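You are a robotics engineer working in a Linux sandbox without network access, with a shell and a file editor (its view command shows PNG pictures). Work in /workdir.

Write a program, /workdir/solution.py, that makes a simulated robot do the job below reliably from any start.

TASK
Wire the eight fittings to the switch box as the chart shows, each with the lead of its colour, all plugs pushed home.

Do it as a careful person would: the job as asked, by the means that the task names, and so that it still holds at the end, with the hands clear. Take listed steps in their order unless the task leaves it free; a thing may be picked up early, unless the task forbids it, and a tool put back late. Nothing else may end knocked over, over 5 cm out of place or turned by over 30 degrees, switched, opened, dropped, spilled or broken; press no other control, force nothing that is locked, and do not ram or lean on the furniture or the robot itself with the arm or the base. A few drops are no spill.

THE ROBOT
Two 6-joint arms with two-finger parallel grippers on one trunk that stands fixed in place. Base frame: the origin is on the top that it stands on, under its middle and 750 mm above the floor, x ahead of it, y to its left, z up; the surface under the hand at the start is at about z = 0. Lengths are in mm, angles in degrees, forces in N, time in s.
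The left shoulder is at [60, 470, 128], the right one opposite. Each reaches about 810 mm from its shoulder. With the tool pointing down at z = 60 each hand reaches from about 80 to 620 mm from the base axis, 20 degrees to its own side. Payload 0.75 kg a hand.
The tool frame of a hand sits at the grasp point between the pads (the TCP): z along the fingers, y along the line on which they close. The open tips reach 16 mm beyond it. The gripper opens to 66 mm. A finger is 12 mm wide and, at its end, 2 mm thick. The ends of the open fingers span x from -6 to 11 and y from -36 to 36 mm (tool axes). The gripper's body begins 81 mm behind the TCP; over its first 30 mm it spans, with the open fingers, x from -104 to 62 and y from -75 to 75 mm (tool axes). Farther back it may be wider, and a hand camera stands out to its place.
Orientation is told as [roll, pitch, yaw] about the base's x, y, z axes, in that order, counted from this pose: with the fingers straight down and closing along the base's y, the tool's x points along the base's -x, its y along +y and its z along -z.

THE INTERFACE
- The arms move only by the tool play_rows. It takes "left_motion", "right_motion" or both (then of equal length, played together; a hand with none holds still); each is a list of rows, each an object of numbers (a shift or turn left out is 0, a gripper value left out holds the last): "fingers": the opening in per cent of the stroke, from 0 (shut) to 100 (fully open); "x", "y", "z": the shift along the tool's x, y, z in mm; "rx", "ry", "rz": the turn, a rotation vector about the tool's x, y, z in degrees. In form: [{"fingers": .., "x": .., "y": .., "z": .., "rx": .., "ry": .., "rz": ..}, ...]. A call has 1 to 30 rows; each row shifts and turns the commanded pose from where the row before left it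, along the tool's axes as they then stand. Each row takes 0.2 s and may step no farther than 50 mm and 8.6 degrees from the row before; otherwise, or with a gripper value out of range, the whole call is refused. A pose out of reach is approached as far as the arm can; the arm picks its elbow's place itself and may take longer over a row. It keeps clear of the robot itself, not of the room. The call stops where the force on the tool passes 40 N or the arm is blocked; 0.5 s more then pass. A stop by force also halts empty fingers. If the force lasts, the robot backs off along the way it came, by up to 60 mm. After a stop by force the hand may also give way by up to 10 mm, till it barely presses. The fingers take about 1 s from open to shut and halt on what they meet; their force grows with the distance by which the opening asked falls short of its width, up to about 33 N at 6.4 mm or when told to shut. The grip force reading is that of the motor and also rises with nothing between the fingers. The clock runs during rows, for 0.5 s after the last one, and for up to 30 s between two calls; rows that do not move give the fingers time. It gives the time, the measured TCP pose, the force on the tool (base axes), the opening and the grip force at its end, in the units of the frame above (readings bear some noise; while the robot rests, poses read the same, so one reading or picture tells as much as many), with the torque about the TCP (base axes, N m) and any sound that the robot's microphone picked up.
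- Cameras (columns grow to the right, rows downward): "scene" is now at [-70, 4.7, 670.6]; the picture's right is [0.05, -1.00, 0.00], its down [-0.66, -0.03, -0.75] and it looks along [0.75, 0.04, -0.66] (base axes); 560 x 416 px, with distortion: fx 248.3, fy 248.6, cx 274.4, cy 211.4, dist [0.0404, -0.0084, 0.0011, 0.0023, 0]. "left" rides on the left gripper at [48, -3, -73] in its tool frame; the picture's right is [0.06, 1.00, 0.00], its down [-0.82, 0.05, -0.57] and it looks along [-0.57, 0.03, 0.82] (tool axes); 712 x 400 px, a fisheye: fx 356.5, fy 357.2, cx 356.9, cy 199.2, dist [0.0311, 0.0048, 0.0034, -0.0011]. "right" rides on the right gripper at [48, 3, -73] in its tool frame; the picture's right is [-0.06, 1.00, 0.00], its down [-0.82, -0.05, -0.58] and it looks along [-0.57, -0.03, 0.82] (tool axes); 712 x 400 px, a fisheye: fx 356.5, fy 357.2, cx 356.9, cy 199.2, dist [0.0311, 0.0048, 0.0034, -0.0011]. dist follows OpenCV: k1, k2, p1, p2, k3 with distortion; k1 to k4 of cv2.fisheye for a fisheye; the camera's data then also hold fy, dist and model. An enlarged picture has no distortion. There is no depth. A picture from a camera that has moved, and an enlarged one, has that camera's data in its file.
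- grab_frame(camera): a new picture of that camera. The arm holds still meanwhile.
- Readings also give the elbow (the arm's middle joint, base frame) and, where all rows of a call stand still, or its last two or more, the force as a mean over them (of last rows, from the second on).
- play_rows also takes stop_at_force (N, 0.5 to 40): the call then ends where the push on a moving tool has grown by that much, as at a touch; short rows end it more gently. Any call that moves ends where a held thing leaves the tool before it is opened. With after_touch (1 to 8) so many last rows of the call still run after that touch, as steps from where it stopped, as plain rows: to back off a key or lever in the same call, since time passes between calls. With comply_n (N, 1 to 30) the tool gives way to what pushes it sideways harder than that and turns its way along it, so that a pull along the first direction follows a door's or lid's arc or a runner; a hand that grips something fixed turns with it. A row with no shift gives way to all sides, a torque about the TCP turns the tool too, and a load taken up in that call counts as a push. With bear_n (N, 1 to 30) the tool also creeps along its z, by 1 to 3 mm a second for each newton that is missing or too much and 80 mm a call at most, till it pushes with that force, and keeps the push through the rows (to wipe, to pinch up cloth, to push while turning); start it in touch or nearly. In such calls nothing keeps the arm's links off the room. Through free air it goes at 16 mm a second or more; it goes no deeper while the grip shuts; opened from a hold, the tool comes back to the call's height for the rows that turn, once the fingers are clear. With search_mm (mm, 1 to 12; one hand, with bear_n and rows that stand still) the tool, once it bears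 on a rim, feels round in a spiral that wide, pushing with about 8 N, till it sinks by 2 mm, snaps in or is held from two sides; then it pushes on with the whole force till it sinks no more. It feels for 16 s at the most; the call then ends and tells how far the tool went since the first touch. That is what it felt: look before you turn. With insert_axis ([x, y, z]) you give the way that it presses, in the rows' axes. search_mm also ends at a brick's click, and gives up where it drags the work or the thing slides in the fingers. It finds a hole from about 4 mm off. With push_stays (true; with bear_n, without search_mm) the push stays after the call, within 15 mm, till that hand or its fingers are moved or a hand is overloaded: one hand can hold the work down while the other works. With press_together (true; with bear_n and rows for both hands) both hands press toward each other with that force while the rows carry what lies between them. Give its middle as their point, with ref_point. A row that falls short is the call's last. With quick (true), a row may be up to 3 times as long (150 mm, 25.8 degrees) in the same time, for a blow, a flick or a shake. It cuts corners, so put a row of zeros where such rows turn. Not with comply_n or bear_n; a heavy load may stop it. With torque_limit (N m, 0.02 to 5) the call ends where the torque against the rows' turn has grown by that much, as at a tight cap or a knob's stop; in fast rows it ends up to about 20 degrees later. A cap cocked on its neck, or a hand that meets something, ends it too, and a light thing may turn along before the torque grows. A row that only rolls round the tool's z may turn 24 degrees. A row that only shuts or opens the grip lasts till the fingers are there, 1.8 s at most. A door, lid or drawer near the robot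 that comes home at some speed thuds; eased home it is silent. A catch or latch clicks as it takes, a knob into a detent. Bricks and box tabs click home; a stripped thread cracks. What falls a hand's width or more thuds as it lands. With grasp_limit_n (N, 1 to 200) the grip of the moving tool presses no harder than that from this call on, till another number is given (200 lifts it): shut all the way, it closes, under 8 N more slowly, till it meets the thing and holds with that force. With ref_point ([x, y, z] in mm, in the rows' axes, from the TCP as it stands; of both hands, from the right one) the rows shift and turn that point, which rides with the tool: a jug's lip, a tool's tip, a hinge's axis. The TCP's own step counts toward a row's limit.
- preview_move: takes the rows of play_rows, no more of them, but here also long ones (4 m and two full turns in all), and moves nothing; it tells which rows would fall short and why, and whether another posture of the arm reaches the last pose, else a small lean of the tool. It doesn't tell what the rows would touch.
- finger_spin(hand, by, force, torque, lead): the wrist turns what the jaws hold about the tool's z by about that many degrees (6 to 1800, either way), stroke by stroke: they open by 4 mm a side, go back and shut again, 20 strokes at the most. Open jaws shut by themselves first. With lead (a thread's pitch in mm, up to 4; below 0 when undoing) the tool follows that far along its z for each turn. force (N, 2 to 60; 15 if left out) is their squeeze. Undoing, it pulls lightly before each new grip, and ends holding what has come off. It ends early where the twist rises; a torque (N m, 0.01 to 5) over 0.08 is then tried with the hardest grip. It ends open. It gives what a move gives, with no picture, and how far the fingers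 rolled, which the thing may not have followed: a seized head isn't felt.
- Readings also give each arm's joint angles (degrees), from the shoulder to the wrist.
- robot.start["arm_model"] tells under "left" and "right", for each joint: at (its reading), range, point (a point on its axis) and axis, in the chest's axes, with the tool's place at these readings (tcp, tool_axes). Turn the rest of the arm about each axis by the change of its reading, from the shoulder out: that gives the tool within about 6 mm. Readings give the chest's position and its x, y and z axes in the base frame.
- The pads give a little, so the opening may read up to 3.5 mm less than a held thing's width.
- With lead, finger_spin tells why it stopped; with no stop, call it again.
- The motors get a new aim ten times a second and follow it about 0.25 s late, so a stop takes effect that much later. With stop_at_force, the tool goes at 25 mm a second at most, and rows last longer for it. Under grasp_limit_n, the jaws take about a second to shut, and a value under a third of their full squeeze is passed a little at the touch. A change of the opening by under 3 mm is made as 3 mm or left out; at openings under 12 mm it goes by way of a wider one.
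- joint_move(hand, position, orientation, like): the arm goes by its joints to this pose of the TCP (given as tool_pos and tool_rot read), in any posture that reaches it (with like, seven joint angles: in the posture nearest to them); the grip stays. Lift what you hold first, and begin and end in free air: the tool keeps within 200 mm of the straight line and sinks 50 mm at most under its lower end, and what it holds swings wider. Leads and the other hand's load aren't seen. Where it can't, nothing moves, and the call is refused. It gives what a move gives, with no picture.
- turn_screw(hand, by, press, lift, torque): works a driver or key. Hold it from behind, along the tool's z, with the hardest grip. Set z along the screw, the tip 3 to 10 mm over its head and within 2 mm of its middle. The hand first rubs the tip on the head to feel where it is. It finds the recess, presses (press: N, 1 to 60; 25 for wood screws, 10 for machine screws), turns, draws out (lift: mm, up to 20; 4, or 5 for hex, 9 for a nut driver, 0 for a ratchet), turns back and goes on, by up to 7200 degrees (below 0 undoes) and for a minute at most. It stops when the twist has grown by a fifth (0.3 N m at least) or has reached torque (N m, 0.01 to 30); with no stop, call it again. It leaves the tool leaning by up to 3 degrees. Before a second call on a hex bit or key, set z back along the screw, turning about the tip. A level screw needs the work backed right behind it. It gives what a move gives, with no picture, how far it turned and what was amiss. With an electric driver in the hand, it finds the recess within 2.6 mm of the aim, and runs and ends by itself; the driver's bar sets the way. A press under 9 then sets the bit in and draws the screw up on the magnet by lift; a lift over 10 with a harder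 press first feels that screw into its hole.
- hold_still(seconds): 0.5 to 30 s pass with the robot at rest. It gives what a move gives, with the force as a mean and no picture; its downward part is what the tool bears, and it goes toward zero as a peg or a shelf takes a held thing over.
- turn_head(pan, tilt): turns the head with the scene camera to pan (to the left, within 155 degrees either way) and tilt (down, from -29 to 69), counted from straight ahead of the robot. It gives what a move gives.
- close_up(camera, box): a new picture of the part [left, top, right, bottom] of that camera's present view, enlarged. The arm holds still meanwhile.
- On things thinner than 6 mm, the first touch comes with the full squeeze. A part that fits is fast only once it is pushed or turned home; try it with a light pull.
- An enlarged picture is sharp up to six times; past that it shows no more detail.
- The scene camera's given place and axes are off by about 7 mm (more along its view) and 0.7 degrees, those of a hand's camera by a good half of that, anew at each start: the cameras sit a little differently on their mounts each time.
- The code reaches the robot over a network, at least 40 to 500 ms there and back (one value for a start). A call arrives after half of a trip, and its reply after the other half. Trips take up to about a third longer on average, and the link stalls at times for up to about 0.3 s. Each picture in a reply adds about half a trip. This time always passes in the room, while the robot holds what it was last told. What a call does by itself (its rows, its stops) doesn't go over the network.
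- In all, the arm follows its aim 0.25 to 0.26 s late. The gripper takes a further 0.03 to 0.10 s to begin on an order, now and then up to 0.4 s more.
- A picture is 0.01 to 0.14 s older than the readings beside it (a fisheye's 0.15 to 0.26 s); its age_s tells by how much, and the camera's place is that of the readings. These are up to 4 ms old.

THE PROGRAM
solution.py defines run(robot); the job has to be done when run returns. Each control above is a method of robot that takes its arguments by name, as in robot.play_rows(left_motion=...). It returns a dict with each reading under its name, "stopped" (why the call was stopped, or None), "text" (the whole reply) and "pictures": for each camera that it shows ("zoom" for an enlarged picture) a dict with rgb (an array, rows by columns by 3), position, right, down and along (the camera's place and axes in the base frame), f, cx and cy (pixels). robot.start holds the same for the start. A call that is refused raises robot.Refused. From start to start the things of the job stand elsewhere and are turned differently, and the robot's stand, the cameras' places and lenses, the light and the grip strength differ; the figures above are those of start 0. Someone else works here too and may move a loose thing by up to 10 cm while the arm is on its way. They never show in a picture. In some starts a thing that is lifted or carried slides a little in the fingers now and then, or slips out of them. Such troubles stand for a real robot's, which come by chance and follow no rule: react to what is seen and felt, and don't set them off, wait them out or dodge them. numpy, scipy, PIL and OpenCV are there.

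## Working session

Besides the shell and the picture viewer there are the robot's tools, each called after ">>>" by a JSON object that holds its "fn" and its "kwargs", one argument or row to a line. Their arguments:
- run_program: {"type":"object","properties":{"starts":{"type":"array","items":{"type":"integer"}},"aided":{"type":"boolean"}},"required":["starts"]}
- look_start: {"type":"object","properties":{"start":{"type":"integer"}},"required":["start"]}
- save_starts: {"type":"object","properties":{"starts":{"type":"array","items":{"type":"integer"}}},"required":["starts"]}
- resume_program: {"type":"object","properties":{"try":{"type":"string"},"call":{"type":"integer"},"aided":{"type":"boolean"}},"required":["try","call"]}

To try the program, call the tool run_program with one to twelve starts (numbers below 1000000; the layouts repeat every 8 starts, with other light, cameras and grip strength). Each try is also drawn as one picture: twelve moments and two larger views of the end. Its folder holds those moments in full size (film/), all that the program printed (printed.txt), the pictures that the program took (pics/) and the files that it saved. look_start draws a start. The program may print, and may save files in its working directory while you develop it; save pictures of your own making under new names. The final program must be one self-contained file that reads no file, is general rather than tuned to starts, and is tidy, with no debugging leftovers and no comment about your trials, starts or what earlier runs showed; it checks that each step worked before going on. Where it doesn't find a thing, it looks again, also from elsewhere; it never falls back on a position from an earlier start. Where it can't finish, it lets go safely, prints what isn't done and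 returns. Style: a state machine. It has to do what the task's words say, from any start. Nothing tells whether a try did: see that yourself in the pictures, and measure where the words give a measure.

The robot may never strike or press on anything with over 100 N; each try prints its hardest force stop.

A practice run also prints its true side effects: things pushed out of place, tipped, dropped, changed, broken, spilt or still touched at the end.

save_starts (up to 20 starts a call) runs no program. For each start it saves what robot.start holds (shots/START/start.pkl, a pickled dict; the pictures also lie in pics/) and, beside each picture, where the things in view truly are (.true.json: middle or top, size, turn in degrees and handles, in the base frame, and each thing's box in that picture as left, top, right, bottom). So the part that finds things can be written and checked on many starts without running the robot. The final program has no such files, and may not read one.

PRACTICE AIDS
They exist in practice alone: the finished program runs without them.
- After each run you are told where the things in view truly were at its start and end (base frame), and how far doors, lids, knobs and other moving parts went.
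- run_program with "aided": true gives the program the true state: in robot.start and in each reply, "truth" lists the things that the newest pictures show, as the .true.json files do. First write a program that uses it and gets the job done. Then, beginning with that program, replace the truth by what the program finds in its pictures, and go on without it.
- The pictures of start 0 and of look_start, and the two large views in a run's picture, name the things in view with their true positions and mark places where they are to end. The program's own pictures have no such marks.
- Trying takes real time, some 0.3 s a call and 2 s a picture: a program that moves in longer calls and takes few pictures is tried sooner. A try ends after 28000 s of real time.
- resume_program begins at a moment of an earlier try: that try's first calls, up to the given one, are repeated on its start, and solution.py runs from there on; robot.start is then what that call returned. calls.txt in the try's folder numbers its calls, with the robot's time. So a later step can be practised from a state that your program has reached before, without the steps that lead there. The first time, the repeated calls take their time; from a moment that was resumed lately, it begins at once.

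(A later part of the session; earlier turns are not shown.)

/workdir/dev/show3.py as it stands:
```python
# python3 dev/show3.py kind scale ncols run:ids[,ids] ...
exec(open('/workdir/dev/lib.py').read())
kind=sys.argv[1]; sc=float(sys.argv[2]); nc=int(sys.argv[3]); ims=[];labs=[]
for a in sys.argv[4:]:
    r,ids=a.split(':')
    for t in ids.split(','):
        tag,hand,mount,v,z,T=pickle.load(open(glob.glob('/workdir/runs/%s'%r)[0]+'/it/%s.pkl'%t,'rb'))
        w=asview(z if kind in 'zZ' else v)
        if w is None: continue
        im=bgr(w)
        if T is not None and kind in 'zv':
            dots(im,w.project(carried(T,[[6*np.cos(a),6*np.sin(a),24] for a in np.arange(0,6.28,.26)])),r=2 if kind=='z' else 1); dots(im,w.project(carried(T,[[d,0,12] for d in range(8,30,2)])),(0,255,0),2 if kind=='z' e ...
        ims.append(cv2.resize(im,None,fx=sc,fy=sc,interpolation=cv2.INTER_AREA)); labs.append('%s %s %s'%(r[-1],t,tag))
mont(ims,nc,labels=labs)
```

```bash
cd /workdir; python3 dev/show3.py z 0.4 5 027_start207:143,145,146,149,150,152,157,171,176,190,195,199,202,206,209,212,216,223
```

```text
(no output)
```

View /workdir/tmp/m.png

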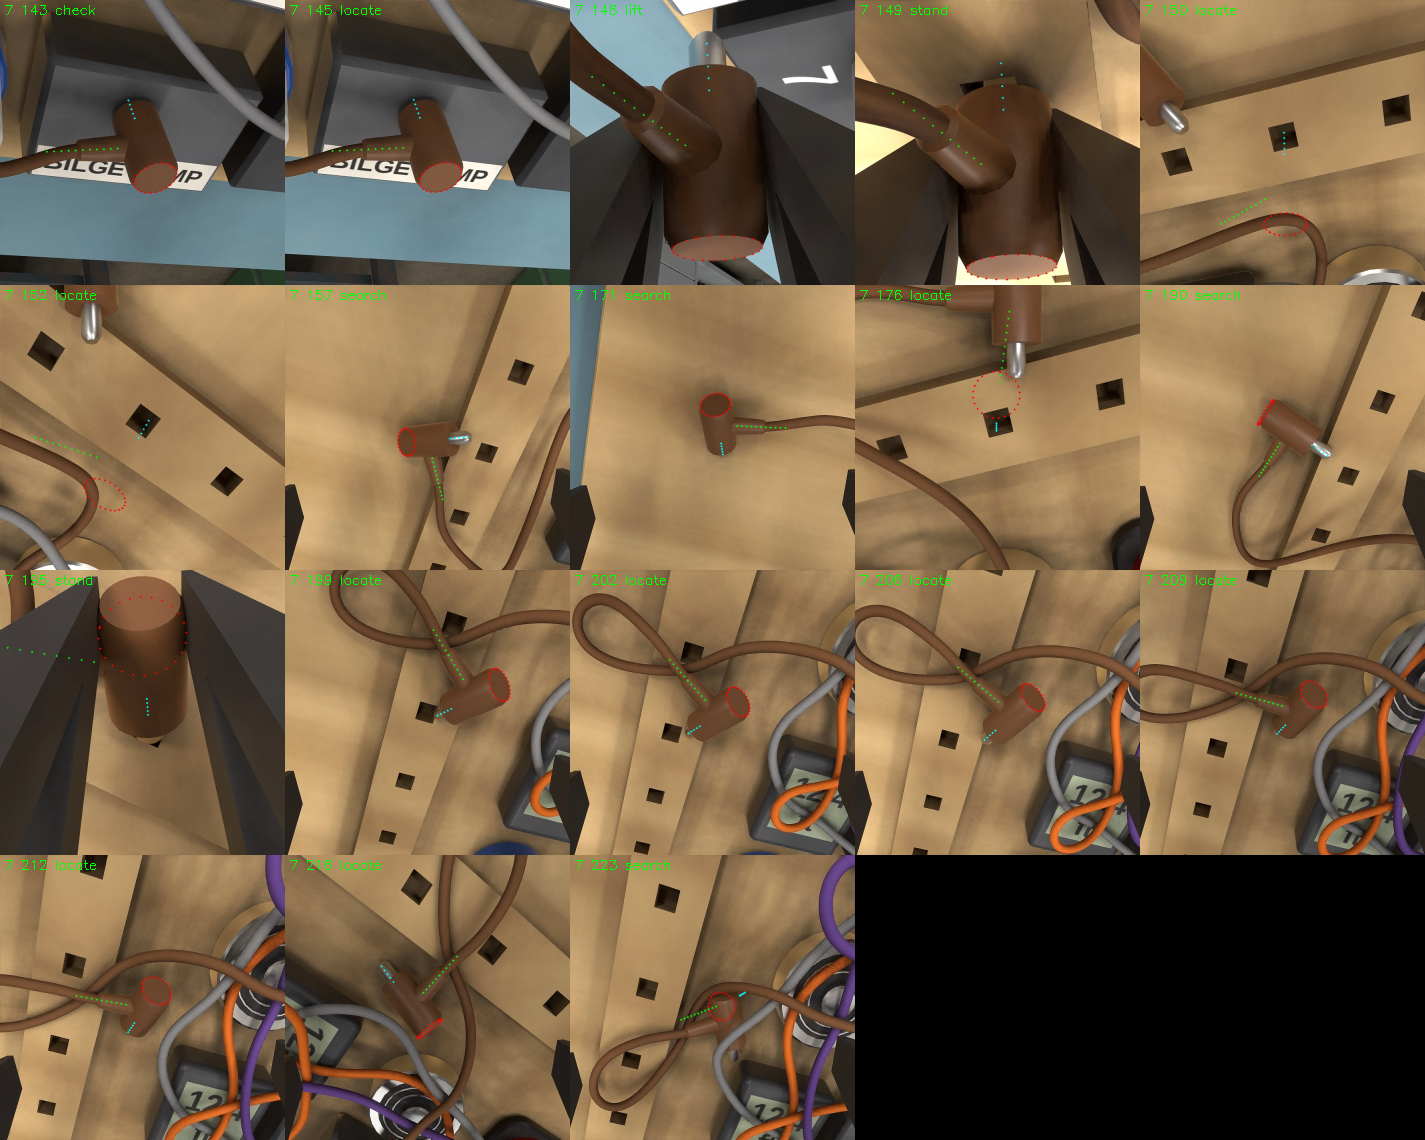

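```bash
cd /workdir; ls; wc -l src/*.py; cat mk.sh; cat src/j_job.py
```

```text
__pycache__
dev
mk.sh
pics
runs
shots
solution.py
src
start0
tmp
  135 src/a_head.py
  136 src/b_view.py
  125 src/c_marks.py
  323 src/d_arm.py
  273 src/e_plug.py
   70 src/g_chart.py
  138 src/h_plan.py
  453 src/j_job.py
    4 src/z_run.py
 1657 total
#!/bin/bash
cd /workdir; cat src/[a-y]_*.py dev/log.py dev/$1.py > solution.py; python3 -m py_compile solution.py && wc -l solution.py; date


# ---------------------------------------------------------------- the job

HOME_WITHIN = 1.5
DETOUR = 25  # the cost of setting a plug down in a rail to take it anew
RELAY = 5  # the cost of passing a plug from arm to arm by way of its fitting's socket
PATIENCE = 14  # troubles with one plug
TIME_LIMIT = 6000  # s


class Plug:
    """One end of a lead. Its place is a key of HOLES, or None while it is not known to stand in one."""

    def __init__(self, colour, place, goal):
        self.colour, self.place, self.goal = colour, place, goal
        self.pose = self.rest = upright(HOLES[place], 90 * place[0])  # as it is, and as it last lay by itself
        self.partner, self.troubles, self.tried = None, 0, []
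        self.tows = False  # whether it is to pull its partner out of a place where that cannot be taken

    def __str__(self):
        return f"the {self.colour.lower()} plug for {self.goal}"

    @property
    def home(self):
        return self.place == self.goal and self.pose[2, 3] < SOCKETS[self.goal][2] + HOME_WITHIN


class Job:
    """The state machine: each state does one step and returns the next state."""

    def __init__(self, robot):
        self.robot = robot
        self.arms = {side: Arm(robot, side) for side in SIDES}
        self.arm = self.arms["left"]
        self.plugs, self.plug, self.held = [], None, None
        self.unchecked, self.restarts, self.sighted = [], 0, None

    # Getting ready

    def park(self, arm):
        above = arm.highest(arm.hand, max(0, 220 - arm.hand[2, 3]))
        arm.go(above, arm.base @ pose([300, 400 * SIDES[arm.side], 330], from_angles([0, 0, 0])), pace=45)

    def use(self, arm):
        if arm is not self.arm:
            self.park(self.arm)
        self.arm = arm
        return arm

    def scene_zoom(self, point):
        """An enlarged picture from the head of what lies round a point of the base frame."""
        middle, half = self.head.project(point), self.head.f * [335, 230] / length(point - self.head.T[:3, 3])
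        box = np.clip(np.r_[middle - half, middle + half], 0, np.tile(self.head.grey.shape[::-1], 2))
        return View(self.robot.close_up(camera="scene", box=[int(v) for v in box])["pictures"]["zoom"])

    def find_board(self):
        for arm in self.arms.values():
            self.park(arm)
        self.robot.turn_head(pan=(0, 10, -10)[self.restarts], tilt=48)
        self.head = View(self.robot.grab_frame(camera="scene")["pictures"]["scene"])
        for y in (0, 200, -200):
            middle = np.array([480.0, y, PANEL_Z])
            board = board_in(self.scene_zoom(middle), middle)
            if board is not None:
                for arm in self.arms.values():
                    arm.start_over(inverse(board))
                return self.find_leads
        raise Trouble("the board is not to be seen")

    def find_leads(self):
        board = inverse(self.arm.base)
        view = self.scene_zoom(carried(board, PANEL_Z * UP))
        places, pixels = agreeing_marks(view.within(board), 40)
        for radius in (6, 3):
            board = refitted(view, board, places, pixels, [20, 20, 20, 2, 2, 2])
            places, pixels = near_marks(view.within(board), radius)
        self.racked, misfit = racked_leads(view.within(board))
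        if misfit > 0.5:
            raise Trouble("the leads are not all to be seen in the rails")
        return self.calibrate

    def look(self, wide=0):
        view = self.arm.picture()
        self.marks = self.arm.fix(view, wide)
        return view

    def calibrate(self):
        for side in ("right", "left"):
            arm, s, views, wide = self.use(self.arms[side]), SIDES[side], [], 50
            for x, y, z, tilt, azimuth in ((-60, 130, 190, 0, -45), (0, 130, 150, -10, -70), (-60, 200, 140, 0, -90),
                                           (30, 100, 130, -25, -50), (0, 330, 140, 0, -70)):
                arm.go(pose([x, y * s, z + 15 * self.restarts], from_angles([0, tilt, azimuth * s])), pace=40, fingers=66)
                views.append(self.look(wide))
                wide = wide if not self.marks else 30 if wide > 30 else 0
            for _ in range(3):
                shift, score = fingertip_shift(views[0], np.max([view.grey for view in views], 0), arm.mount)
                arm.mount, arm.flange = pose(-shift) @ arm.mount, arm.flange @ pose(shift)
            if wide or score < 0.85:
                raise Trouble(f"the {side} camera does not find its bearings")
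            arm.white = white_in(views[1])
        return self.read_chart

    def read_chart(self):
        chart = self.arms["left"].chart = self.arms["right"].chart = Chart()
        for attempt, y in enumerate((90, 0, -90, 190, 40, -180, 280, 130)):
            if chart.pose is None:
                aim = carried(self.arm.base, [200, y, chart.MIDDLE_Z])
            else:
                aim = chart.middle(chart.unread()[-1]) + [0, (0, 30, -30)[attempt % 3], 0]
            arm = self.use(self.arms["left" if carried(inverse(self.arm.base), aim)[1] > -80 else "right"])
            arm.go(arm.seeing(aim, -162 * SIDES[arm.side], 350, 15, arm.mount[:3, 2]), pace=45)
            view = self.look()
            if chart.pose is None:
                chart.find(view, aim)
            if chart.pose is not None:
                chart.read(view)
            if not chart.unread():
                arm.go(pose([0, 200 * SIDES[arm.side], 200], from_angles([0, 0, -80 * SIDES[arm.side]])), pace=45)
                return self.order_leads
        raise Trouble("the chart cannot be read")

    def order_leads(self):
        leads = []
        for number, colour, fitting in self.arm.chart.lines():
            first, second = sorted(self.racked[colour], key=lambda hole: length(RAILS[hole] - SOCKETS[fitting]))
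            lead = Plug(colour, first, fitting), Plug(colour, second, number)
            lead[0].partner, lead[1].partner = lead[::-1]
            leads.append(lead)
        self.plugs = [plug for lead in sorted(leads, key=urgency) for plug in lead]
        return self.choose

    # Deciding

    def choose(self):
        waiting = [plug for plug in self.plugs if (plug.tows or not plug.home) and plug.troubles < PATIENCE]
        if waiting and self.arm.reply["time"] < TIME_LIMIT:
            self.plug = max(waiting, key=lambda plug: plug.tows)
            return self.plan
        return self.inspect if self.unchecked else self.finish

    def planner(self, arm, plug):
        return Planner(arm, [other.pose for other in self.plugs if other is not plug])

    def berths(self):
        """The rails' free holes, each with the way that the plug's cable would leave it and a cost."""
        plug, taken = self.plug, [other.place for other in self.plugs if other is not self.plug]
        berths = {hole: berth(hole, plug.rest, plug.partner.pose) for hole in RAILS if hole not in taken}
        return [(hole, azimuth, strain + 2 * plug.tried.count(hole)) for hole, (azimuth, strain) in berths.items()]

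    def straight_way(self, arm, plug, socket, other):
        """The cost and the hold for taking a plug to a socket in one go."""
        planner = self.planner(arm, plug)
        holds = UPRIGHT_HOLDS if plug.place else ALL_HOLDS
        return planner.taking(plug.pose, holds, lambda grasp, bound: planner.seating(grasp, socket, other, bound)[0])

    def best_way(self, arm):
        """The cost and the hold for taking the plug to its socket, or else to a rail."""
        plug, planner, berths = self.plug, self.planner(arm, self.plug), self.berths()
        way = self.straight_way(arm, plug, plug.goal, plug.partner.goal)
        if way[0] < DETOUR:
            return way
        cost, grasp = planner.taking(plug.pose, ALL_HOLDS, lambda grasp, bound: length(carried(grasp, PINCH) - 15 * UP)
                                     + planner.standing(grasp, berths, min(bound, 60))[0])
        return min(way, (cost + DETOUR, grasp), key=lambda way: way[0])

    def plan(self):
        """Picks the arm. Where neither does well, the lead's ends swap, and the one in the fitting moves on to the box."""
        plug, partner, arms = self.plug, self.plug.partner, sorted(self.arms.values(), key=lambda arm: arm is not self.arm)
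        if plug.tows:
            arms = [self.arms["left" if (SOCKETS[plug.goal] + SOCKETS[partner.goal])[1] > 0 else "right"]]
        cost, arm = min(((self.best_way(arm)[0] + 3 * (arm is not self.arm), arm) for arm in arms), key=lambda way: way[0])
        if cost > RELAY and partner.home and partner.goal in FITTINGS and plug.place in RAILS and not partner.tried[2:]:
            swapped = sum(min(self.straight_way(arm, a, b.goal, a.goal)[0] for arm in arms) for a, b in ((plug, partner), (partner, plug)))
            if swapped + RELAY < cost:
                plug.goal, partner.goal = partner.goal, plug.goal
                self.plug = partner
                return self.plan
        sighted, self.sighted = self.sighted == (plug, arm), None
        self.use(arm)
        return self.grasp if sighted else self.locate

    # Looking for a plug

    def view_of(self, point, azimuth, distance=150, half=90):
        self.arm.go(self.arm.seeing(point, azimuth * SIDES[self.arm.side], distance), pace=40, fingers=66)
        return self.arm.zoom(self.look(), point, half)

    def stands(self, plug):
        """Whether a plug stands in its hole; looks from more sides while its pose is in doubt."""
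        zooms, hole = [], HOLES[plug.place]
        for azimuth in (-80, -20, -130):
            zooms.append(self.view_of(hole + 16 * UP, azimuth))
            found, score = standing_plug(zooms, plug.colour, hole)
            plain = score > 0.78 and lean_of(found) < 8 and (plug.place in RAILS or found[2, 3] < hole[2] + HOME_WITHIN)
            if plain or score > 0.62 and len(zooms) > 1:
                plug.pose = plug.rest = found
                return True
        return False

    def lies_near(self, plug, middle):
        """Whether a plug that is astray is found near a place."""
        zooms, others = [], [other.pose for other in self.plugs if other is not plug and other.place]
        for azimuth in (-80, -20, -130):
            zooms.append(without(self.view_of(middle, azimuth, 160, 115), others))
            if len(zooms) > 1:
                found, score = loose_plug(zooms, plug.colour, middle)
                if score > (0.72 if len(zooms) < 3 else 0.58):
                    hole = min(HOLES, key=lambda hole: length(HOLES[hole] - found[:3, 3]))
                    plug.place = hole if length(HOLES[hole] - found[:3, 3]) < 3 and lean_of(found) < 20 else None
                    plug.pose = plug.rest = found
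                    self.sighted = plug, self.arm
                    return True
                if score < 0.35:
                    break
        return False

    def locate(self):
        plug = self.plug
        if plug.place and self.stands(plug):
            return self.grasp if plug.tows or not plug.home else self.choose
        plug.place = None
        return self.choose if self.lies_near(plug, carried(plug.pose, MIDDLE)) else self.search

    def search(self):
        """Looks round where the plug was last seen, and looks closely at whatever seems to be it."""
        plug, last, looked = self.plug, np.r_[self.plug.pose[:2, 3], PANEL_Z], []
        others = [other.pose for other in self.plugs if other is not plug and other.place]
        tiles = [np.array([x, y, PANEL_Z]) for x in (-125, 0, 125) for y in range(-375, 376, 125)]
        for tile in sorted([last, *tiles], key=lambda tile: length(tile - last))[:10]:
            self.use(min(self.arms.values(), key=lambda arm: length(tile - arm.shoulder) - 150 * (arm is self.arm)))
            zoom = without(self.view_of(tile, -80 + 25 * (plug.troubles % 3 - 1), 270, 115), others)
            for place in sightings(zoom, plug.colour)[:2]:
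                if all(length(place - other) > 18 for other in looked):
                    looked.append(place)
                    if self.lies_near(plug, place):
                        return self.choose
        plug.troubles += 2
        plug.tows, plug.partner.tows = False, True
        raise Trouble(f"{plug} is not to be found")

    # Moving a plug

    def measure(self):
        """Looks at how the plug lies in the hand, and gives its pose on the board."""
        arm, plug, best = self.arm, self.plug, (None, 0)
        view = self.look()
        expected = arm.hand @ self.held
        for half, swing in ((75, 24), (110, 60)):
            if best[1] < 0.74 and arm.width > 9:
                zoom = arm.zoom(view, carried(expected, 9 * UP), half)
                best = max(best, held_plug(zoom, plug.colour, expected, arm.hand, swing), key=lambda fit: fit[1])
        if best[1] < 0.5:
            raise Trouble(f"{plug} is not seen in the hand")
        plug.pose, self.held = best[0], inverse(arm.hand) @ best[0]
        return plug.pose

    def grasp(self):
        arm, plug = self.arm, self.plug
        grasp = self.best_way(arm)[1]
        if grasp is None:
            plug.tows, plug.partner.tows = False, not plug.place
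            raise Trouble(f"{plug} cannot be taken as it lies")
        hand = plug.pose @ grasp
        pinched = carried(hand, PINCH)
        back = 24 * upward_across(hand[:3, 1])
        arm.go(raised(pose(back) @ hand, 21), pose(back) @ hand, fingers=OPENING)
        arm.trim(PINCH, pinched + back, 1.5)
        arm.go(hand, pace=8)
        arm.trim(PINCH, pinched, 1.2)
        if not 10.5 < arm.grip(0) < 15:
            raise Trouble(f"the fingers did not close on {plug}")
        self.held, self.misses = inverse(arm.hand) @ plug.pose, 0
        return self.lift

    def lift(self):
        """Draws the plug out of its hole."""
        arm, plug = self.arm, self.plug
        start = arm.hand[2, 3]
        if plug.place in SOCKETS:
            for force in (8, 14, 20, 26):
                if arm.hand[2, 3] < start + 7:
                    arm.press(carried(self.held, TIP), -8, -force)
            arm.relax()
        arm.go(arm.highest(arm.hand, max(0, start + 16 - arm.hand[2, 3])), pace=5)
        self.measure()
        if plug.place and plug.pose[2, 3] < HOLES[plug.place][2] + 7:
            raise Trouble(f"{plug} does not come out")
        plug.place = None
        return self.tow if plug.tows else self.carry

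    def tow(self):
        """Lifts the whole lead by this plug, and lets its other end down on the bare board."""
        arm, plug = self.arm, self.plug
        bare = np.array([0.0, 320 * SIDES[arm.side], 15])
        plug.tows, plug.partner.pose = False, pose(bare)
        arm.go(raised(arm.hand, 380), *(pose(bare + z * UP, arm.hand[:3, :3]) for z in (430, 250)), pace=10, stop_at_force=20)
        self.measure()
        return self.carry

    def carry(self):
        """Takes the plug over its socket or, where the hold does not do for that, over a rail."""
        arm, plug, planner, grasp = self.arm, self.plug, self.planner(self.arm, self.plug), inverse(self.held)
        (cost, self.end), self.hole = planner.seating(grasp, plug.goal, plug.partner.goal), plug.goal
        cost += 4 * self.misses
        if cost > DETOUR:
            other = planner.standing(grasp, self.berths())
            if other[0] + DETOUR < cost:
                _, self.hole, self.end = other
        if self.end is None or self.misses > 9:
            raise Trouble(f"{plug} cannot be set down as it is held")
        if length((plug.pose - self.end)[:2, 3]) > 15 or length(gap(plug.pose, self.end)[3:]) > 20:
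            height = 105 if plug.partner.place in SOCKETS else 80
            over = arm.highest(self.end @ grasp, height - self.end[2, 3])
            arm.go(arm.highest(arm.hand, height - plug.pose[2, 3]), over, pace=20)
            self.measure()
            if length(gap(inverse(grasp), self.held)[3:]) > 8:
                return self.carry
        return self.stand if self.hole in RAILS else self.sweep if self.misses > 1 else self.enter

    def hover(self, aside=(0, 0, 0)):
        """Brings the pin's tip just over the hole and gives the tip's place in the hand."""
        for _ in range(3):
            shift = HOLES[self.hole] + 6 * UP + aside - carried(self.end, TIP)
            self.arm.go(pose(shift) @ self.end @ inverse(self.held), pace=8)
            if length(gap(self.measure(), self.end)[3:5]) < 2.5:
                break
        return carried(self.held, TIP)

    def push(self, depth, force):
        tip = carried(self.held, TIP)
        self.arm.press(tip, max(0, carried(self.arm.hand, tip)[2] - HOLES[self.hole][2] + depth), force)

    def sweep(self):
        """Strokes away from the socket with the pin, to move off any cable that lies in the way."""
        arm, socket = self.arm, SOCKETS[self.hole]
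        for azimuth in np.arange(0, 360, 90) + 45 * (len(self.plug.tried) % 2 == 0):
            tip = self.hover(3 * direction(azimuth))
            arm.sink(tip, socket[2])
            start = raised(arm.hand, socket[2] - 1.5 - carried(arm.hand, tip)[2])
            arm.go(pose(16 * direction(azimuth)) @ start, pace=3)
            arm.go(raised(arm.hand, 8), pace=4)
        return self.enter

    def enter(self):
        """Sets the pin on the socket and pushes lightly, to see whether it goes in straight."""
        plug, socket = self.plug, SOCKETS[self.hole]
        aim = socket + (self.misses > 2) * 1.0 * direction(135 * len(plug.tried))
        plug.tried.append(self.hole)
        for _ in range(4):
            if length(self.arm.land(self.hover(), aim)[:2]) < 1.3:
                break
        self.push(4.5, 9)
        found = self.measure()
        if carried(found, TIP)[2] > socket[2] - 2.4 or lean_of(found) > 3.6 + 0.5 * self.misses:
            self.misses += 1
            return self.lift
        plug.place = self.hole
        return self.seat

    def seat(self):
        arm, plug = self.arm, self.plug
        for force in (16, 20, 24):
            self.push(PIN_LENGTH, force)
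            snapped = "snap" in arm.reply["text"]
            if snapped:
                break
        arm.relax()
        self.measure()
        if plug.home and (snapped or plug.pose[2, 3] < SOCKETS[self.hole][2] + HOME_WITHIN / 3):
            return self.release
        self.misses += 2
        return self.lift

    def stand(self):
        """Sets the pin in a rail's hole and rights the plug there, which swings it in the fingers."""
        arm, plug, hole = self.arm, self.plug, RAILS[self.hole]
        plug.tried.append(self.hole)
        plug.troubles += 1
        arm.land(self.hover(), hole)
        hand, grasp, lean = arm.hand, inverse(self.held), np.cross(self.end[:3, 2], UP)
        steps = [swung(self.end, TIP, share * lean_of(self.end) * unit(lean)) for share in np.linspace(0, 1, 6)]
        depths = np.linspace(4, PIN_LENGTH, 6)
        arm.go(*(pivoted(hand, grasp, pose(hole - depth * UP - carried(step, TIP)) @ step) for step, depth in zip(steps, depths)), pace=3)
        self.held = inverse(arm.hand) @ pose(hole, steps[-1][:3, :3])
        found = self.measure()
        if length(found[:3, 3] - hole) > 5 or lean_of(found) > 18:
            self.misses += 2
            return self.lift
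        plug.place = self.hole
        return self.release

    def release(self):
        arm, plug = self.arm, self.plug
        arm.grip(OPENING - 2)
        self.held = None
        arm.go(arm.highest(arm.hand, 45), pace=10)
        self.unchecked = list(self.plugs)
        return self.check if plug.home else self.choose

    def check(self):
        """Looks whether a plug that was pushed home still is."""
        plug = self.plug
        if not self.stands(plug):
            plug.place = None
        plug.troubles += not plug.home
        return self.choose

    # Ending

    def inspect(self):
        """Looks at a plug once more, after all have been moved."""
        plug = self.plug = min(self.unchecked, key=lambda plug: length(plug.pose[:3, 3] - self.arm.hand[:3, 3])
                               + 1e3 * (plug.pose[1, 3] * SIDES[self.arm.side] < 0))
        self.unchecked.remove(plug)
        if not plug.home:
            return self.choose
        self.use(self.arms["left" if plug.pose[1, 3] > 0 else "right"])
        return self.check

    def recover(self):
        """Lets go and backs off; what was being done is taken up anew."""
        arm, plug = self.arm, self.plug
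        if plug is None:
            self.restarts += 1
            return self.find_board if self.restarts < 3 else self.finish
        plug.troubles += 1
        arm.relax()
        if self.held is not None:
            plug.pose, self.held = arm.hand @ self.held, None
            plug.pose[2, 3] = min(plug.pose[2, 3], 30)
            if arm.width > 9:
                arm.move(raised(arm.hand, min(0, 20 - self.planner(arm, plug).room(arm.hand, OPENING))), pace=8)
        arm.grip(OPENING)
        arm.move(arm.highest(arm.hand, 50), pace=10)
        return self.choose

    def finish(self):
        if not self.plugs:
            print("not done: no lead is wired")
        for plug in self.plugs:
            if not plug.home:
                print(f"not done: {plug} is not home")
        self.park(self.arm)

    def work(self):
        state = self.find_board
        while state:
            try:
                state = state()
            except (Trouble, self.robot.Refused, ValueError, IndexError, cv2.error) as trouble:
                print(f"{state.__name__}: {trouble}")
                state = {self.recover: self.choose, self.finish: None}.get(state, self.recover)
```

```bash
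cd /workdir; cat src/a_head.py src/d_arm.py
```

```text
"""Wires the eight fittings to the switch box as the chart shows.

Lengths are in mm, angles in degrees, forces in N. Poses are 4 x 4 matrices. The board's frame has its
origin under the middle of the switch box, x along the box and away from the robot, and z as in the base.
"""
import copy
import itertools

import cv2
import numpy as np
from scipy.optimize import least_squares, linear_sum_assignment
from scipy.spatial.transform import Rotation as Rot

SIDES = {"left": 1, "right": -1}
UP = np.array([0.0, 0.0, 1.0])

# The board and what stands on it.
PANEL_Z = 36.3
FITTINGS = {  # name: (side, place in its row, height, width of its label, width of the label's text)
    "BOW LIGHT": (-1, 0, 56, 63.1, 55.8), "HORN": (-1, 1, 30, 34.4, 29.5),
    "SOUNDER": (-1, 2, 34, 55.2, 48.4), "BILGE PUMP": (-1, 3, 58, 63.1, 56.0),
    "STERN LIGHT": (1, 0, 52, 63.1, 55.8), "RADIO": (1, 1, 38, 41.3, 35.6),
    "CAMERA": (1, 2, 42, 48.1, 42.1), "BLOWER": (1, 3, 32, 48.2, 42.4),
}
SOCKETS = {name: np.array([-113.0 + 70 * k, 100 * side, 36.5]) for name, (side, k, *_) in FITTINGS.items()}
SOCKETS.update({str(n + 1): np.array([-90.0 + 60 * (n // 2), 52 * (n % 2) - 26, 36.5]) for n in range(8)})
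RAILS = {(side, k): np.array([-122.5 + 35 * k, 235 * side, 24]) for side in (-1, 1) for k in range(8)}
HOLES = {**SOCKETS, **RAILS}
BLOCKS = np.array(  # x, y, half the length, half the width and the height of table, board, box, rails and fittings
    [(0, 0, 2e3, 2e3, 0), (0, 0, 145, 425, 12), (-4, 0, 130, 52, 36.5), (0, 235, 142, 12, 24), (0, -235, 142, 12, 24)]
    + [(70 * k - 105, 96 * side, 23, 34, 36.5) for side, k, *_ in FITTINGS.values()]
    + [(70 * k - 105, 159 * side, 23, 21, height) for side, k, height, *_ in FITTINGS.values()])

# The colours of leads, as shares of white.
COLOURS = {
    "RED": (0.78, 0.22, 0.21), "ORANGE": (0.97, 0.53, 0.22), "YELLOW": (0.97, 0.83, 0.23), "BLUE": (0.27, 0.39, 0.71),
    "PURPLE": (0.45, 0.33, 0.64), "BROWN": (0.54, 0.37, 0.25), "GREY": (0.62, 0.63, 0.63), "WHITE": (0.97, 0.97, 0.96),
}

# A plug's frame: the origin where the pin leaves the barrel, z up the barrel, x toward the cable.
BARREL_HEIGHT, BARREL_RADIUS, TOP_RADIUS, PIN_LENGTH, BOOT_HEIGHT = 24.0, 7.0, 6.0, 9.5, 12.0
TIP, MIDDLE = -PIN_LENGTH * UP, BOOT_HEIGHT * UP

# The inner face of an open finger, in the tool's frame.
FINGER_OUTLINE = np.array([[20.2, 33, -14.6], [9.4, 33, 16], [-1, 33, 16], [-6.3, 33, -14.6]])


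class Trouble(Exception):
    """A step did not work out."""


# ---------------------------------------------------------------- poses

def turn(vector):
    return Rot.from_rotvec(vector, degrees=True).as_matrix()


def turn_of(R):
    return Rot.from_matrix(R).as_rotvec(degrees=True)


def pose(position, R=None):
    T = np.eye(4)
    T[:3, 3] = position
    T[:3, :3] = np.eye(3) if R is None else R
    return T


def from_angles(angles):
    return Rot.from_euler("xyz", angles, degrees=True).as_matrix() @ np.diag([-1.0, 1.0, -1.0])


def to_angles(R):
    return Rot.from_matrix(R @ np.diag([-1.0, 1.0, -1.0])).as_euler("xyz", degrees=True)


def inverse(T):
    return np.linalg.inv(T)


def carried(T, points):
    return np.asarray(points, float) @ T[:3, :3].T + T[:3, 3]


def nudged(T, step):
    """The pose shifted by step[:3] and turned about its own origin by step[3:]."""
    return pose(T[:3, 3] + step[:3], turn(step[3:]) @ T[:3, :3])


def gap(T, goal):
    """The step that nudges T to the goal."""
    return np.r_[goal[:3, 3] - T[:3, 3], turn_of(goal[:3, :3] @ T[:3, :3].T)]


def swung(T, point, vector):
    """The pose turned about one of its own points."""
    centre = carried(T, point)
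    return pose(centre, turn(vector)) @ pose(-centre) @ T


def raised(T, height):
    return pose(T[:3, 3] + height * UP, T[:3, :3])


def unit(v):
    return v / np.maximum(np.linalg.norm(v, axis=-1, keepdims=True), 1e-9)


def length(v):
    return np.linalg.norm(v, axis=-1)


def upward_across(v):
    """The direction at right angles to v that is nearest to straight up."""
    return unit(UP - unit(v) * unit(v)[2])


def lean_of(T):
    return np.degrees(np.arccos(np.clip(T[2, 2], -1, 1)))


def heading(v):
    return np.degrees(np.arctan2(v[1], v[0]))


def direction(azimuth):
    return np.array([np.cos(np.radians(azimuth)), np.sin(np.radians(azimuth)), 0.0])


def wrapped(angle):
    return (angle + 180) % 360 - 180


def upright(place, azimuth):
    return pose(place, turn(azimuth * UP))

# ---------------------------------------------------------------- the arms

JOINTS = [0, 1, 3, 4, 5, 6]
STIFFNESS = np.array([43.0, 350, 300, 85, 75, 10])  # N m per radian


class Chain:
    """An arm's kinematics in the base frame."""

    def __init__(self, start, side):
        model, chest = start["arm_model"][side], np.array(start["chest position"])
        self.at = np.array(model["at"])[JOINTS]
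        self.range = np.array(model["range"])[JOINTS]
        self.points = np.array(model["point"])[JOINTS] + chest
        self.axes = unit(np.array(model["axis"])[JOINTS])
        self.tool = pose(model["tcp"] + chest, Rot.from_matrix(np.array(model["tool_axes"]).T).as_matrix())
        self.wrist = carried(inverse(self.tool), self.points[4])
        self.stretch = length(self.points[2] - self.points[1]) + length(self.points[4] - self.points[2])

    def forward(self, q):
        """The tool's pose, its Jacobian and a point of each joint."""
        T, points, axes = np.eye(4), [], []
        for point, axis, R in zip(self.points, self.axes, turn(self.axes * (q - self.at)[:, None])):
            points.append(carried(T, point))
            axes.append(T[:3, :3] @ axis)
            T = T @ pose(point - R @ point, R)
        T, points, axes = T @ self.tool, np.array(points), np.array(axes)
        return T, np.vstack([np.radians(np.cross(axes, T[:3, 3] - points)).T, axes.T]), points

    def solve(self, T, q):
        """The joint angles near q that give the pose, or None."""
        for _ in range(40):
            reached, jacobian, _ = self.forward(q)
            error = gap(reached, T)
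            if np.abs(error).max() < 2e-3:
                return q
            step = np.linalg.solve(jacobian.T @ jacobian + 1e-4 * np.eye(6), jacobian.T @ error)
            q = np.clip(q + step * min(1, 20 / np.abs(step).max()), *self.range.T)
        return None


class Arm:
    """One arm with its camera. Its poses are the hand's true ones in the board's frame.

    A Kalman filter learns from the board's marks how these follow from the readings:
    hand = base @ chain(readings + offsets) @ flange.
    """

    def __init__(self, robot, side):
        self.robot, self.side = robot, side
        self.chain = Chain(robot.start, side)
        self.q = np.array(robot.start[f"{side}_joint angles"])[JOINTS]
        self.note(robot.start)
        self.given_mount = inverse(self.read) @ View(robot.start["pictures"][side]).read
        self.lead, self.chart, self.white = np.mean(self.play(self.q), 0), Chart(), None
        self.start_over(np.eye(4))

    def start_over(self, base):
        """Forgets what was learnt, and begins from a rough pose of the robot's base."""
        self.base, self.flange, self.offsets, self.mount = base, np.eye(4), np.zeros(6), self.given_mount
        self.doubt = np.diag(np.array([25, 25, 4, 0.5, 0.5, 4, 4, 4, 4, 1.5, 1.5, 1.5, 1, 1, 1.5, 2.5, 2.5, 2.5]) ** 2)
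        self.q_seen = self.q

    def note(self, reply):
        self.reply = reply
        self.read = pose(reply[f"{self.side}_tool_pos"], from_angles(reply[f"{self.side}_tool_rot"]))
        self.width = reply[f"{self.side}_gripper_width"]
        angles = np.array(reply[f"{self.side}_joint angles"])[JOINTS]
        solved = self.chain.solve(self.read, angles)
        self.q = solved if solved is not None and np.abs(solved - angles).max() < 0.15 else angles

    def hand_at(self, q):
        return self.base @ self.chain.forward(q + self.offsets)[0] @ self.flange

    @property
    def hand(self):
        return self.hand_at(self.q)

    def joints_for(self, T, near=None):
        """The readings at which the hand has the pose, or None."""
        near = self.q if near is None else near
        q = self.chain.solve(inverse(self.base) @ T @ inverse(self.flange), near + self.offsets)
        return None if q is None else q - self.offsets

    # Moving

    def play(self, q):
        """By how much each joint's command leads its reading while it moves down, and while it moves up."""
        points = self.chain.forward(q)[2]
        reach = length((points[4] - points[0])[:2])
        return (np.array([-0.3, -0.0038 * reach, -1.1, -0.05, -0.05, -0.3]),
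                np.array([0.3, -0.0008 * reach, -0.1, 0.2, 0.05, 0.3]))

    def send(self, rows, **options):
        self.note(self.robot.play_rows(**{f"{self.side}_motion": rows}, **options))
        return self.reply

    def move(self, *goals, pace=30.0, fingers=None, **options):
        """Straight through the goals at pace mm a row, bending in where they are too far; False if stopped."""
        path, T, goals = [self.q], self.hand, list(goals)
        while goals:
            goal = self.within_reach(goals[0])
            end = self.joints_for(goal, path[-1] * [1, 1, 1, 1, 1, 0])
            if end is not None and abs(end[5] - path[-1][5]) > 120 and len(path) < 200:
                goal = pose((T[:3, 3] + goal[:3, 3]) / 2, self.hand_at((path[-1] + end) / 2)[:3, :3])
            else:
                goals.pop(0)
            step = gap(T, goal)
            count = int(np.ceil(max(length(step[:3]) / pace, length(step[3:]) / 7, 1e-3)))
            for k in range(1, count + 1):
                q = self.joints_for(self.within_reach(nudged(T, step * k / count)), path[-1])
                path += [] if q is None else [q]
            if q is None and not goals:
                raise Trouble(f"the {self.side} arm cannot reach that far")
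            T = goal
        return self.follow(path, fingers, **options)

    def follow(self, path, fingers=None, **options):
        """Along a path of joint angles, taking up the joints' play ahead of the motion; False if stopped."""
        low, high = self.play(self.q)
        slack = 0.25 * (high - low) * (np.ptp(path, axis=0) < 0.02)
        aims, lead = [], np.clip(self.lead, low + slack, high - slack)
        for q, following in zip(path, path[1:]):
            low, high = self.play(following)
            share = np.clip(np.abs(following - q) / 0.2, 0, 1)
            lead = lead + share * (np.where(following > q, high, low) - lead)
            aims += [q + lead] * (not aims) + [following + lead]
        if not self.aim(aims, fingers, **options):
            return False
        driven = np.abs(self.q - path[0]) > 0.2
        self.lead = np.clip(np.where(driven, lead, self.lead), *self.play(self.q))
        return True

    def aim(self, aims, fingers=None, **options):
        """Commands these joint angles one after the other; False if stopped."""
        poses = [self.chain.forward(aim)[0] for aim in [self.q + self.lead, *aims]]
        rows = [row for a, b in zip(poses, poses[1:]) for row in rows_between(a, b)] + [{"x": 0.0}] * 2
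        if fingers is not None:
            rows[0] = {**rows[0], "fingers": fingers / 0.66}
        for first in range(0, len(rows), 30):
            if self.send(rows[first:first + 30], **options)["stopped"]:
                self.lead = np.mean(self.play(self.q), 0)
                return False
        self.lead = aims[-1] - self.q
        return True

    def press(self, point, depth, force):
        """Pushes a point that rides with the hand straight down by the depth, and on with the force (or up, below 0)."""
        goal = self.joints_for(raised(self.hand, -depth))
        if goal is None:
            raise Trouble(f"the {self.side} arm cannot reach that far")
        T, jacobian, _ = self.chain.forward(self.q + self.offsets)
        lever = T[:3, :3] @ carried(self.flange, point)
        torque = np.degrees(jacobian[:3].T) @ -UP + jacobian[3:].T @ np.cross(lever, -UP)
        bend = np.degrees(force * torque / 1000 / STIFFNESS)
        low, high = self.play(self.q)
        lead = (low + high) / 2 + np.clip(bend / 0.5, -1, 1) * (high - low) / 2
        return self.aim([self.q + lead + share * (goal - self.q + bend) for share in np.linspace(0, 1, 9)])

    def slope(self, point):
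        """How a point that rides with the hand moves for each degree that the shoulder alone bends."""
        return carried(self.hand_at(self.q + np.eye(6)[1]), point) - carried(self.hand, point)

    def sink(self, point, height):
        """Brings a point that rides with the hand to a height by the shoulder alone, so that no play can shift it."""
        step = np.eye(6)[1] * (height - carried(self.hand, point)[2]) / self.slope(point)[2]
        low, high = self.play(self.q)
        lead = np.clip(self.lead, 0.75 * low + 0.25 * high, 0.25 * low + 0.75 * high)
        lead[1] = (high if step[1] > 0 else low)[1]
        if not self.aim([self.q + lead + share * step for share in np.linspace(0, 1, 7)]):
            raise Trouble(f"the {self.side} hand was stopped on its way")

    def land(self, point, place):
        """Sets a point that rides with the hand lightly down on a place; tells how far off that it came to rest."""
        for _ in range(3):
            if 3.5 < carried(self.hand, point)[2] - place[2] < 9:
                break
            self.sink(point, place[2] + 6)
        slope = self.slope(point)
        self.trim(point, place + slope / slope[2] * (carried(self.hand, point)[2] - place[2]), 0.4)
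        self.sink(point, place[2] - 4)
        return carried(self.hand, point) - place

    def relax(self):
        self.aim([self.q + np.mean(self.play(self.q), 0)])

    def go(self, *goals, **options):
        if not self.move(*goals, **options):
            raise Trouble(f"the {self.side} hand was stopped on its way")

    def trim(self, point, place, within):
        """Brings a point that rides with the hand over a place, by the wrist alone, which has little play."""
        for _ in range(5):
            error = (place - carried(self.hand, point))[:2]
            if length(error) < within:
                break
            effect = [(carried(self.hand_at(self.q + step), point) - carried(self.hand, point))[:2] for step in np.eye(6)[3:5]]
            step = np.zeros(6)
            step[3:5] = np.clip(np.linalg.lstsq(np.array(effect).T, 0.8 * error, rcond=None)[0], -1.5, 1.5)
            if not self.follow([self.q, self.q + step]):
                break
        return length((place - carried(self.hand, point))[:2])

    @property
    def shoulder(self):
        return carried(self.base, self.chain.points[1])

    def spare(self, T):
        """By how much (mm) the arm is short of being stretched when the hand has the pose."""
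        return self.chain.stretch - length(carried(T @ inverse(self.flange), self.chain.wrist) - self.shoulder)

    def limbs(self, T):
        """Where shoulder, elbow and wrist are when the hand has the pose."""
        shoulder, wrist = self.shoulder, carried(T @ inverse(self.flange), self.chain.wrist)
        rise = np.sqrt(max(self.chain.stretch ** 2 - length(wrist - shoulder) ** 2, 0)) / 2
        return np.array([shoulder, (shoulder + wrist) / 2 + rise * upward_across(wrist - shoulder), wrist])

    def clearance(self, T):
        """How near the middle of the upper arm or the forearm comes to the chart when the hand has the pose."""
        joints = self.limbs(T)
        return np.inf if self.chart.pose is None else self.chart.distance(np.linspace(joints[:2], joints[1:], 20)).min()

    def steerable(self, T):
        """Whether, with the hand at the pose, the wrist is bent down far enough to steer it, and short of its end."""
        _, elbow, wrist = self.limbs(T)
        return T[:3, 2] @ upward_across(wrist - elbow) < -0.25 and T[:3, 2] @ unit(wrist - elbow) > -0.51

    def within_reach(self, T):
        for _ in range(20):
            if self.spare(T) > 2:
                break
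            T = pose(T[:3, 3] + unit((self.shoulder - T[:3, 3]) * [1, 1, 0]) * (2.5 - self.spare(T)), T[:3, :3])
        return T

    def highest(self, T, lift):
        """The pose raised by the lift, or by as much of it as the arm can."""
        while lift > 0 and self.spare(raised(T, lift)) < 4:
            lift -= 3
        return raised(T, max(lift, 0))

    def grip(self, opening):
        self.send([{"fingers": opening / 0.66}] + [{"x": 0.0}] * 2)
        return self.width

    # Looking

    def seeing(self, point, azimuth, distance, least_tilt=0, ray=(-0.36, 0, 0.93)):
        """A pose within reach from which the camera sees a point along a ray of the tool's frame."""
        outward = heading(point - self.shoulder)
        for tilt in range(0, 50, 5):
            R = turn(-tilt * direction(outward + 90)) @ from_angles([0, -least_tilt, azimuth])
            T = pose(point - R @ (unit(np.array(ray)) * distance + self.mount[:3, 3]), R)
            if self.spare(T) > 15 and self.clearance(T) > 52 and self.steerable(T):
                break
        return T

    def picture(self):
        view = View(self.robot.grab_frame(camera=self.side)["pictures"][self.side])
        view.T = self.hand @ self.mount
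        return view

    def zoom(self, view, point, half):
        """An enlarged picture of the part of the view around a point."""
        middle = np.clip(view.project(point), half, np.array(view.grey.shape[::-1]) - half)
        box = [int(v) for v in (*(middle - half), *(middle + half))]
        zoomed = View(self.robot.close_up(camera=self.side, box=box)["pictures"]["zoom"])
        zoomed.T, zoomed.white = view.T, self.white
        return zoomed

    def fix(self, view, wide=0):
        """Corrects the hand's pose by the marks in the view; tells how many were found."""
        drift = np.minimum(np.abs(self.q - self.q_seen), 20) * 0.001
        doubt = self.doubt + np.diag(np.r_[np.zeros(12), drift])
        hand = self.hand
        effect = np.zeros((6, 18))
        effect[:, :6] = np.eye(6)
        effect[:3, 3:6] = np.radians(np.cross(np.eye(3), hand[:3, 3])).T
        effect[:, 6:12] = np.kron(np.eye(2), hand[:3, :3])
        effect[:, 12:] = np.kron(np.eye(2), self.base[:3, :3]) @ self.chain.forward(self.q + self.offsets)[1]
        spread = effect @ doubt @ effect.T + np.diag([0.15, 0.15, 0.15, 0.05, 0.05, 0.05]) ** 2
        whiten = np.linalg.inv(np.linalg.cholesky(spread))

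        def misfit(step):
            error = (view.project(places, nudged(hand, step) @ self.mount) - pixels) / 0.7
            damped = error * (np.log1p(length(error) ** 2 / 4) * 4 / (length(error) ** 2 + 1e-9))[:, None] ** 0.5
            return np.r_[(error if radius > 20 else damped).ravel(), whiten @ step]

        step = np.zeros(6)
        view.T = hand @ self.mount
        for radius in (wide, 10, 4) if wide else (7, 3):
            places, pixels = agreeing_marks(view, radius) if radius > 20 else near_marks(view, radius)
            if len(places) < 3:
                break
            fit = least_squares(misfit, step)
            step = fit.x
            view.T = nudged(hand, step) @ self.mount
        count = int(np.sum(length(view.project(places) - pixels) < 2))
        if count < (7 if wide else 3):
            view.T = hand @ self.mount
            return 0
        gain = doubt @ effect.T @ np.linalg.inv(spread)
        change = gain @ step
        self.doubt = doubt - gain @ (spread - np.linalg.inv(fit.jac.T @ fit.jac)) @ gain.T
        self.base = pose(change[:3], turn(change[3:6])) @ self.base
        self.flange = self.flange @ pose(change[6:9], turn(change[9:12]))
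        self.offsets = self.offsets + change[12:]
        self.flange = self.flange @ inverse(self.hand) @ nudged(hand, step)
        self.q_seen = self.q
        return count


def rows_between(a, b):
    """The rows that lead from one commanded pose to another."""
    step = gap(a, b)
    count = int(np.ceil(max(length(step[:3]) / 48, length(step[3:]) / 8.3, 1e-3)))
    rows = []
    for k in range(count):
        axes = nudged(a, step * k / count)[:3, :3]
        values = np.r_[step[:3] @ axes, step[3:] @ axes] / count
        rows.append(dict(zip(("x", "y", "z", "rx", "ry", "rz"), values.tolist())))
    return rows
```

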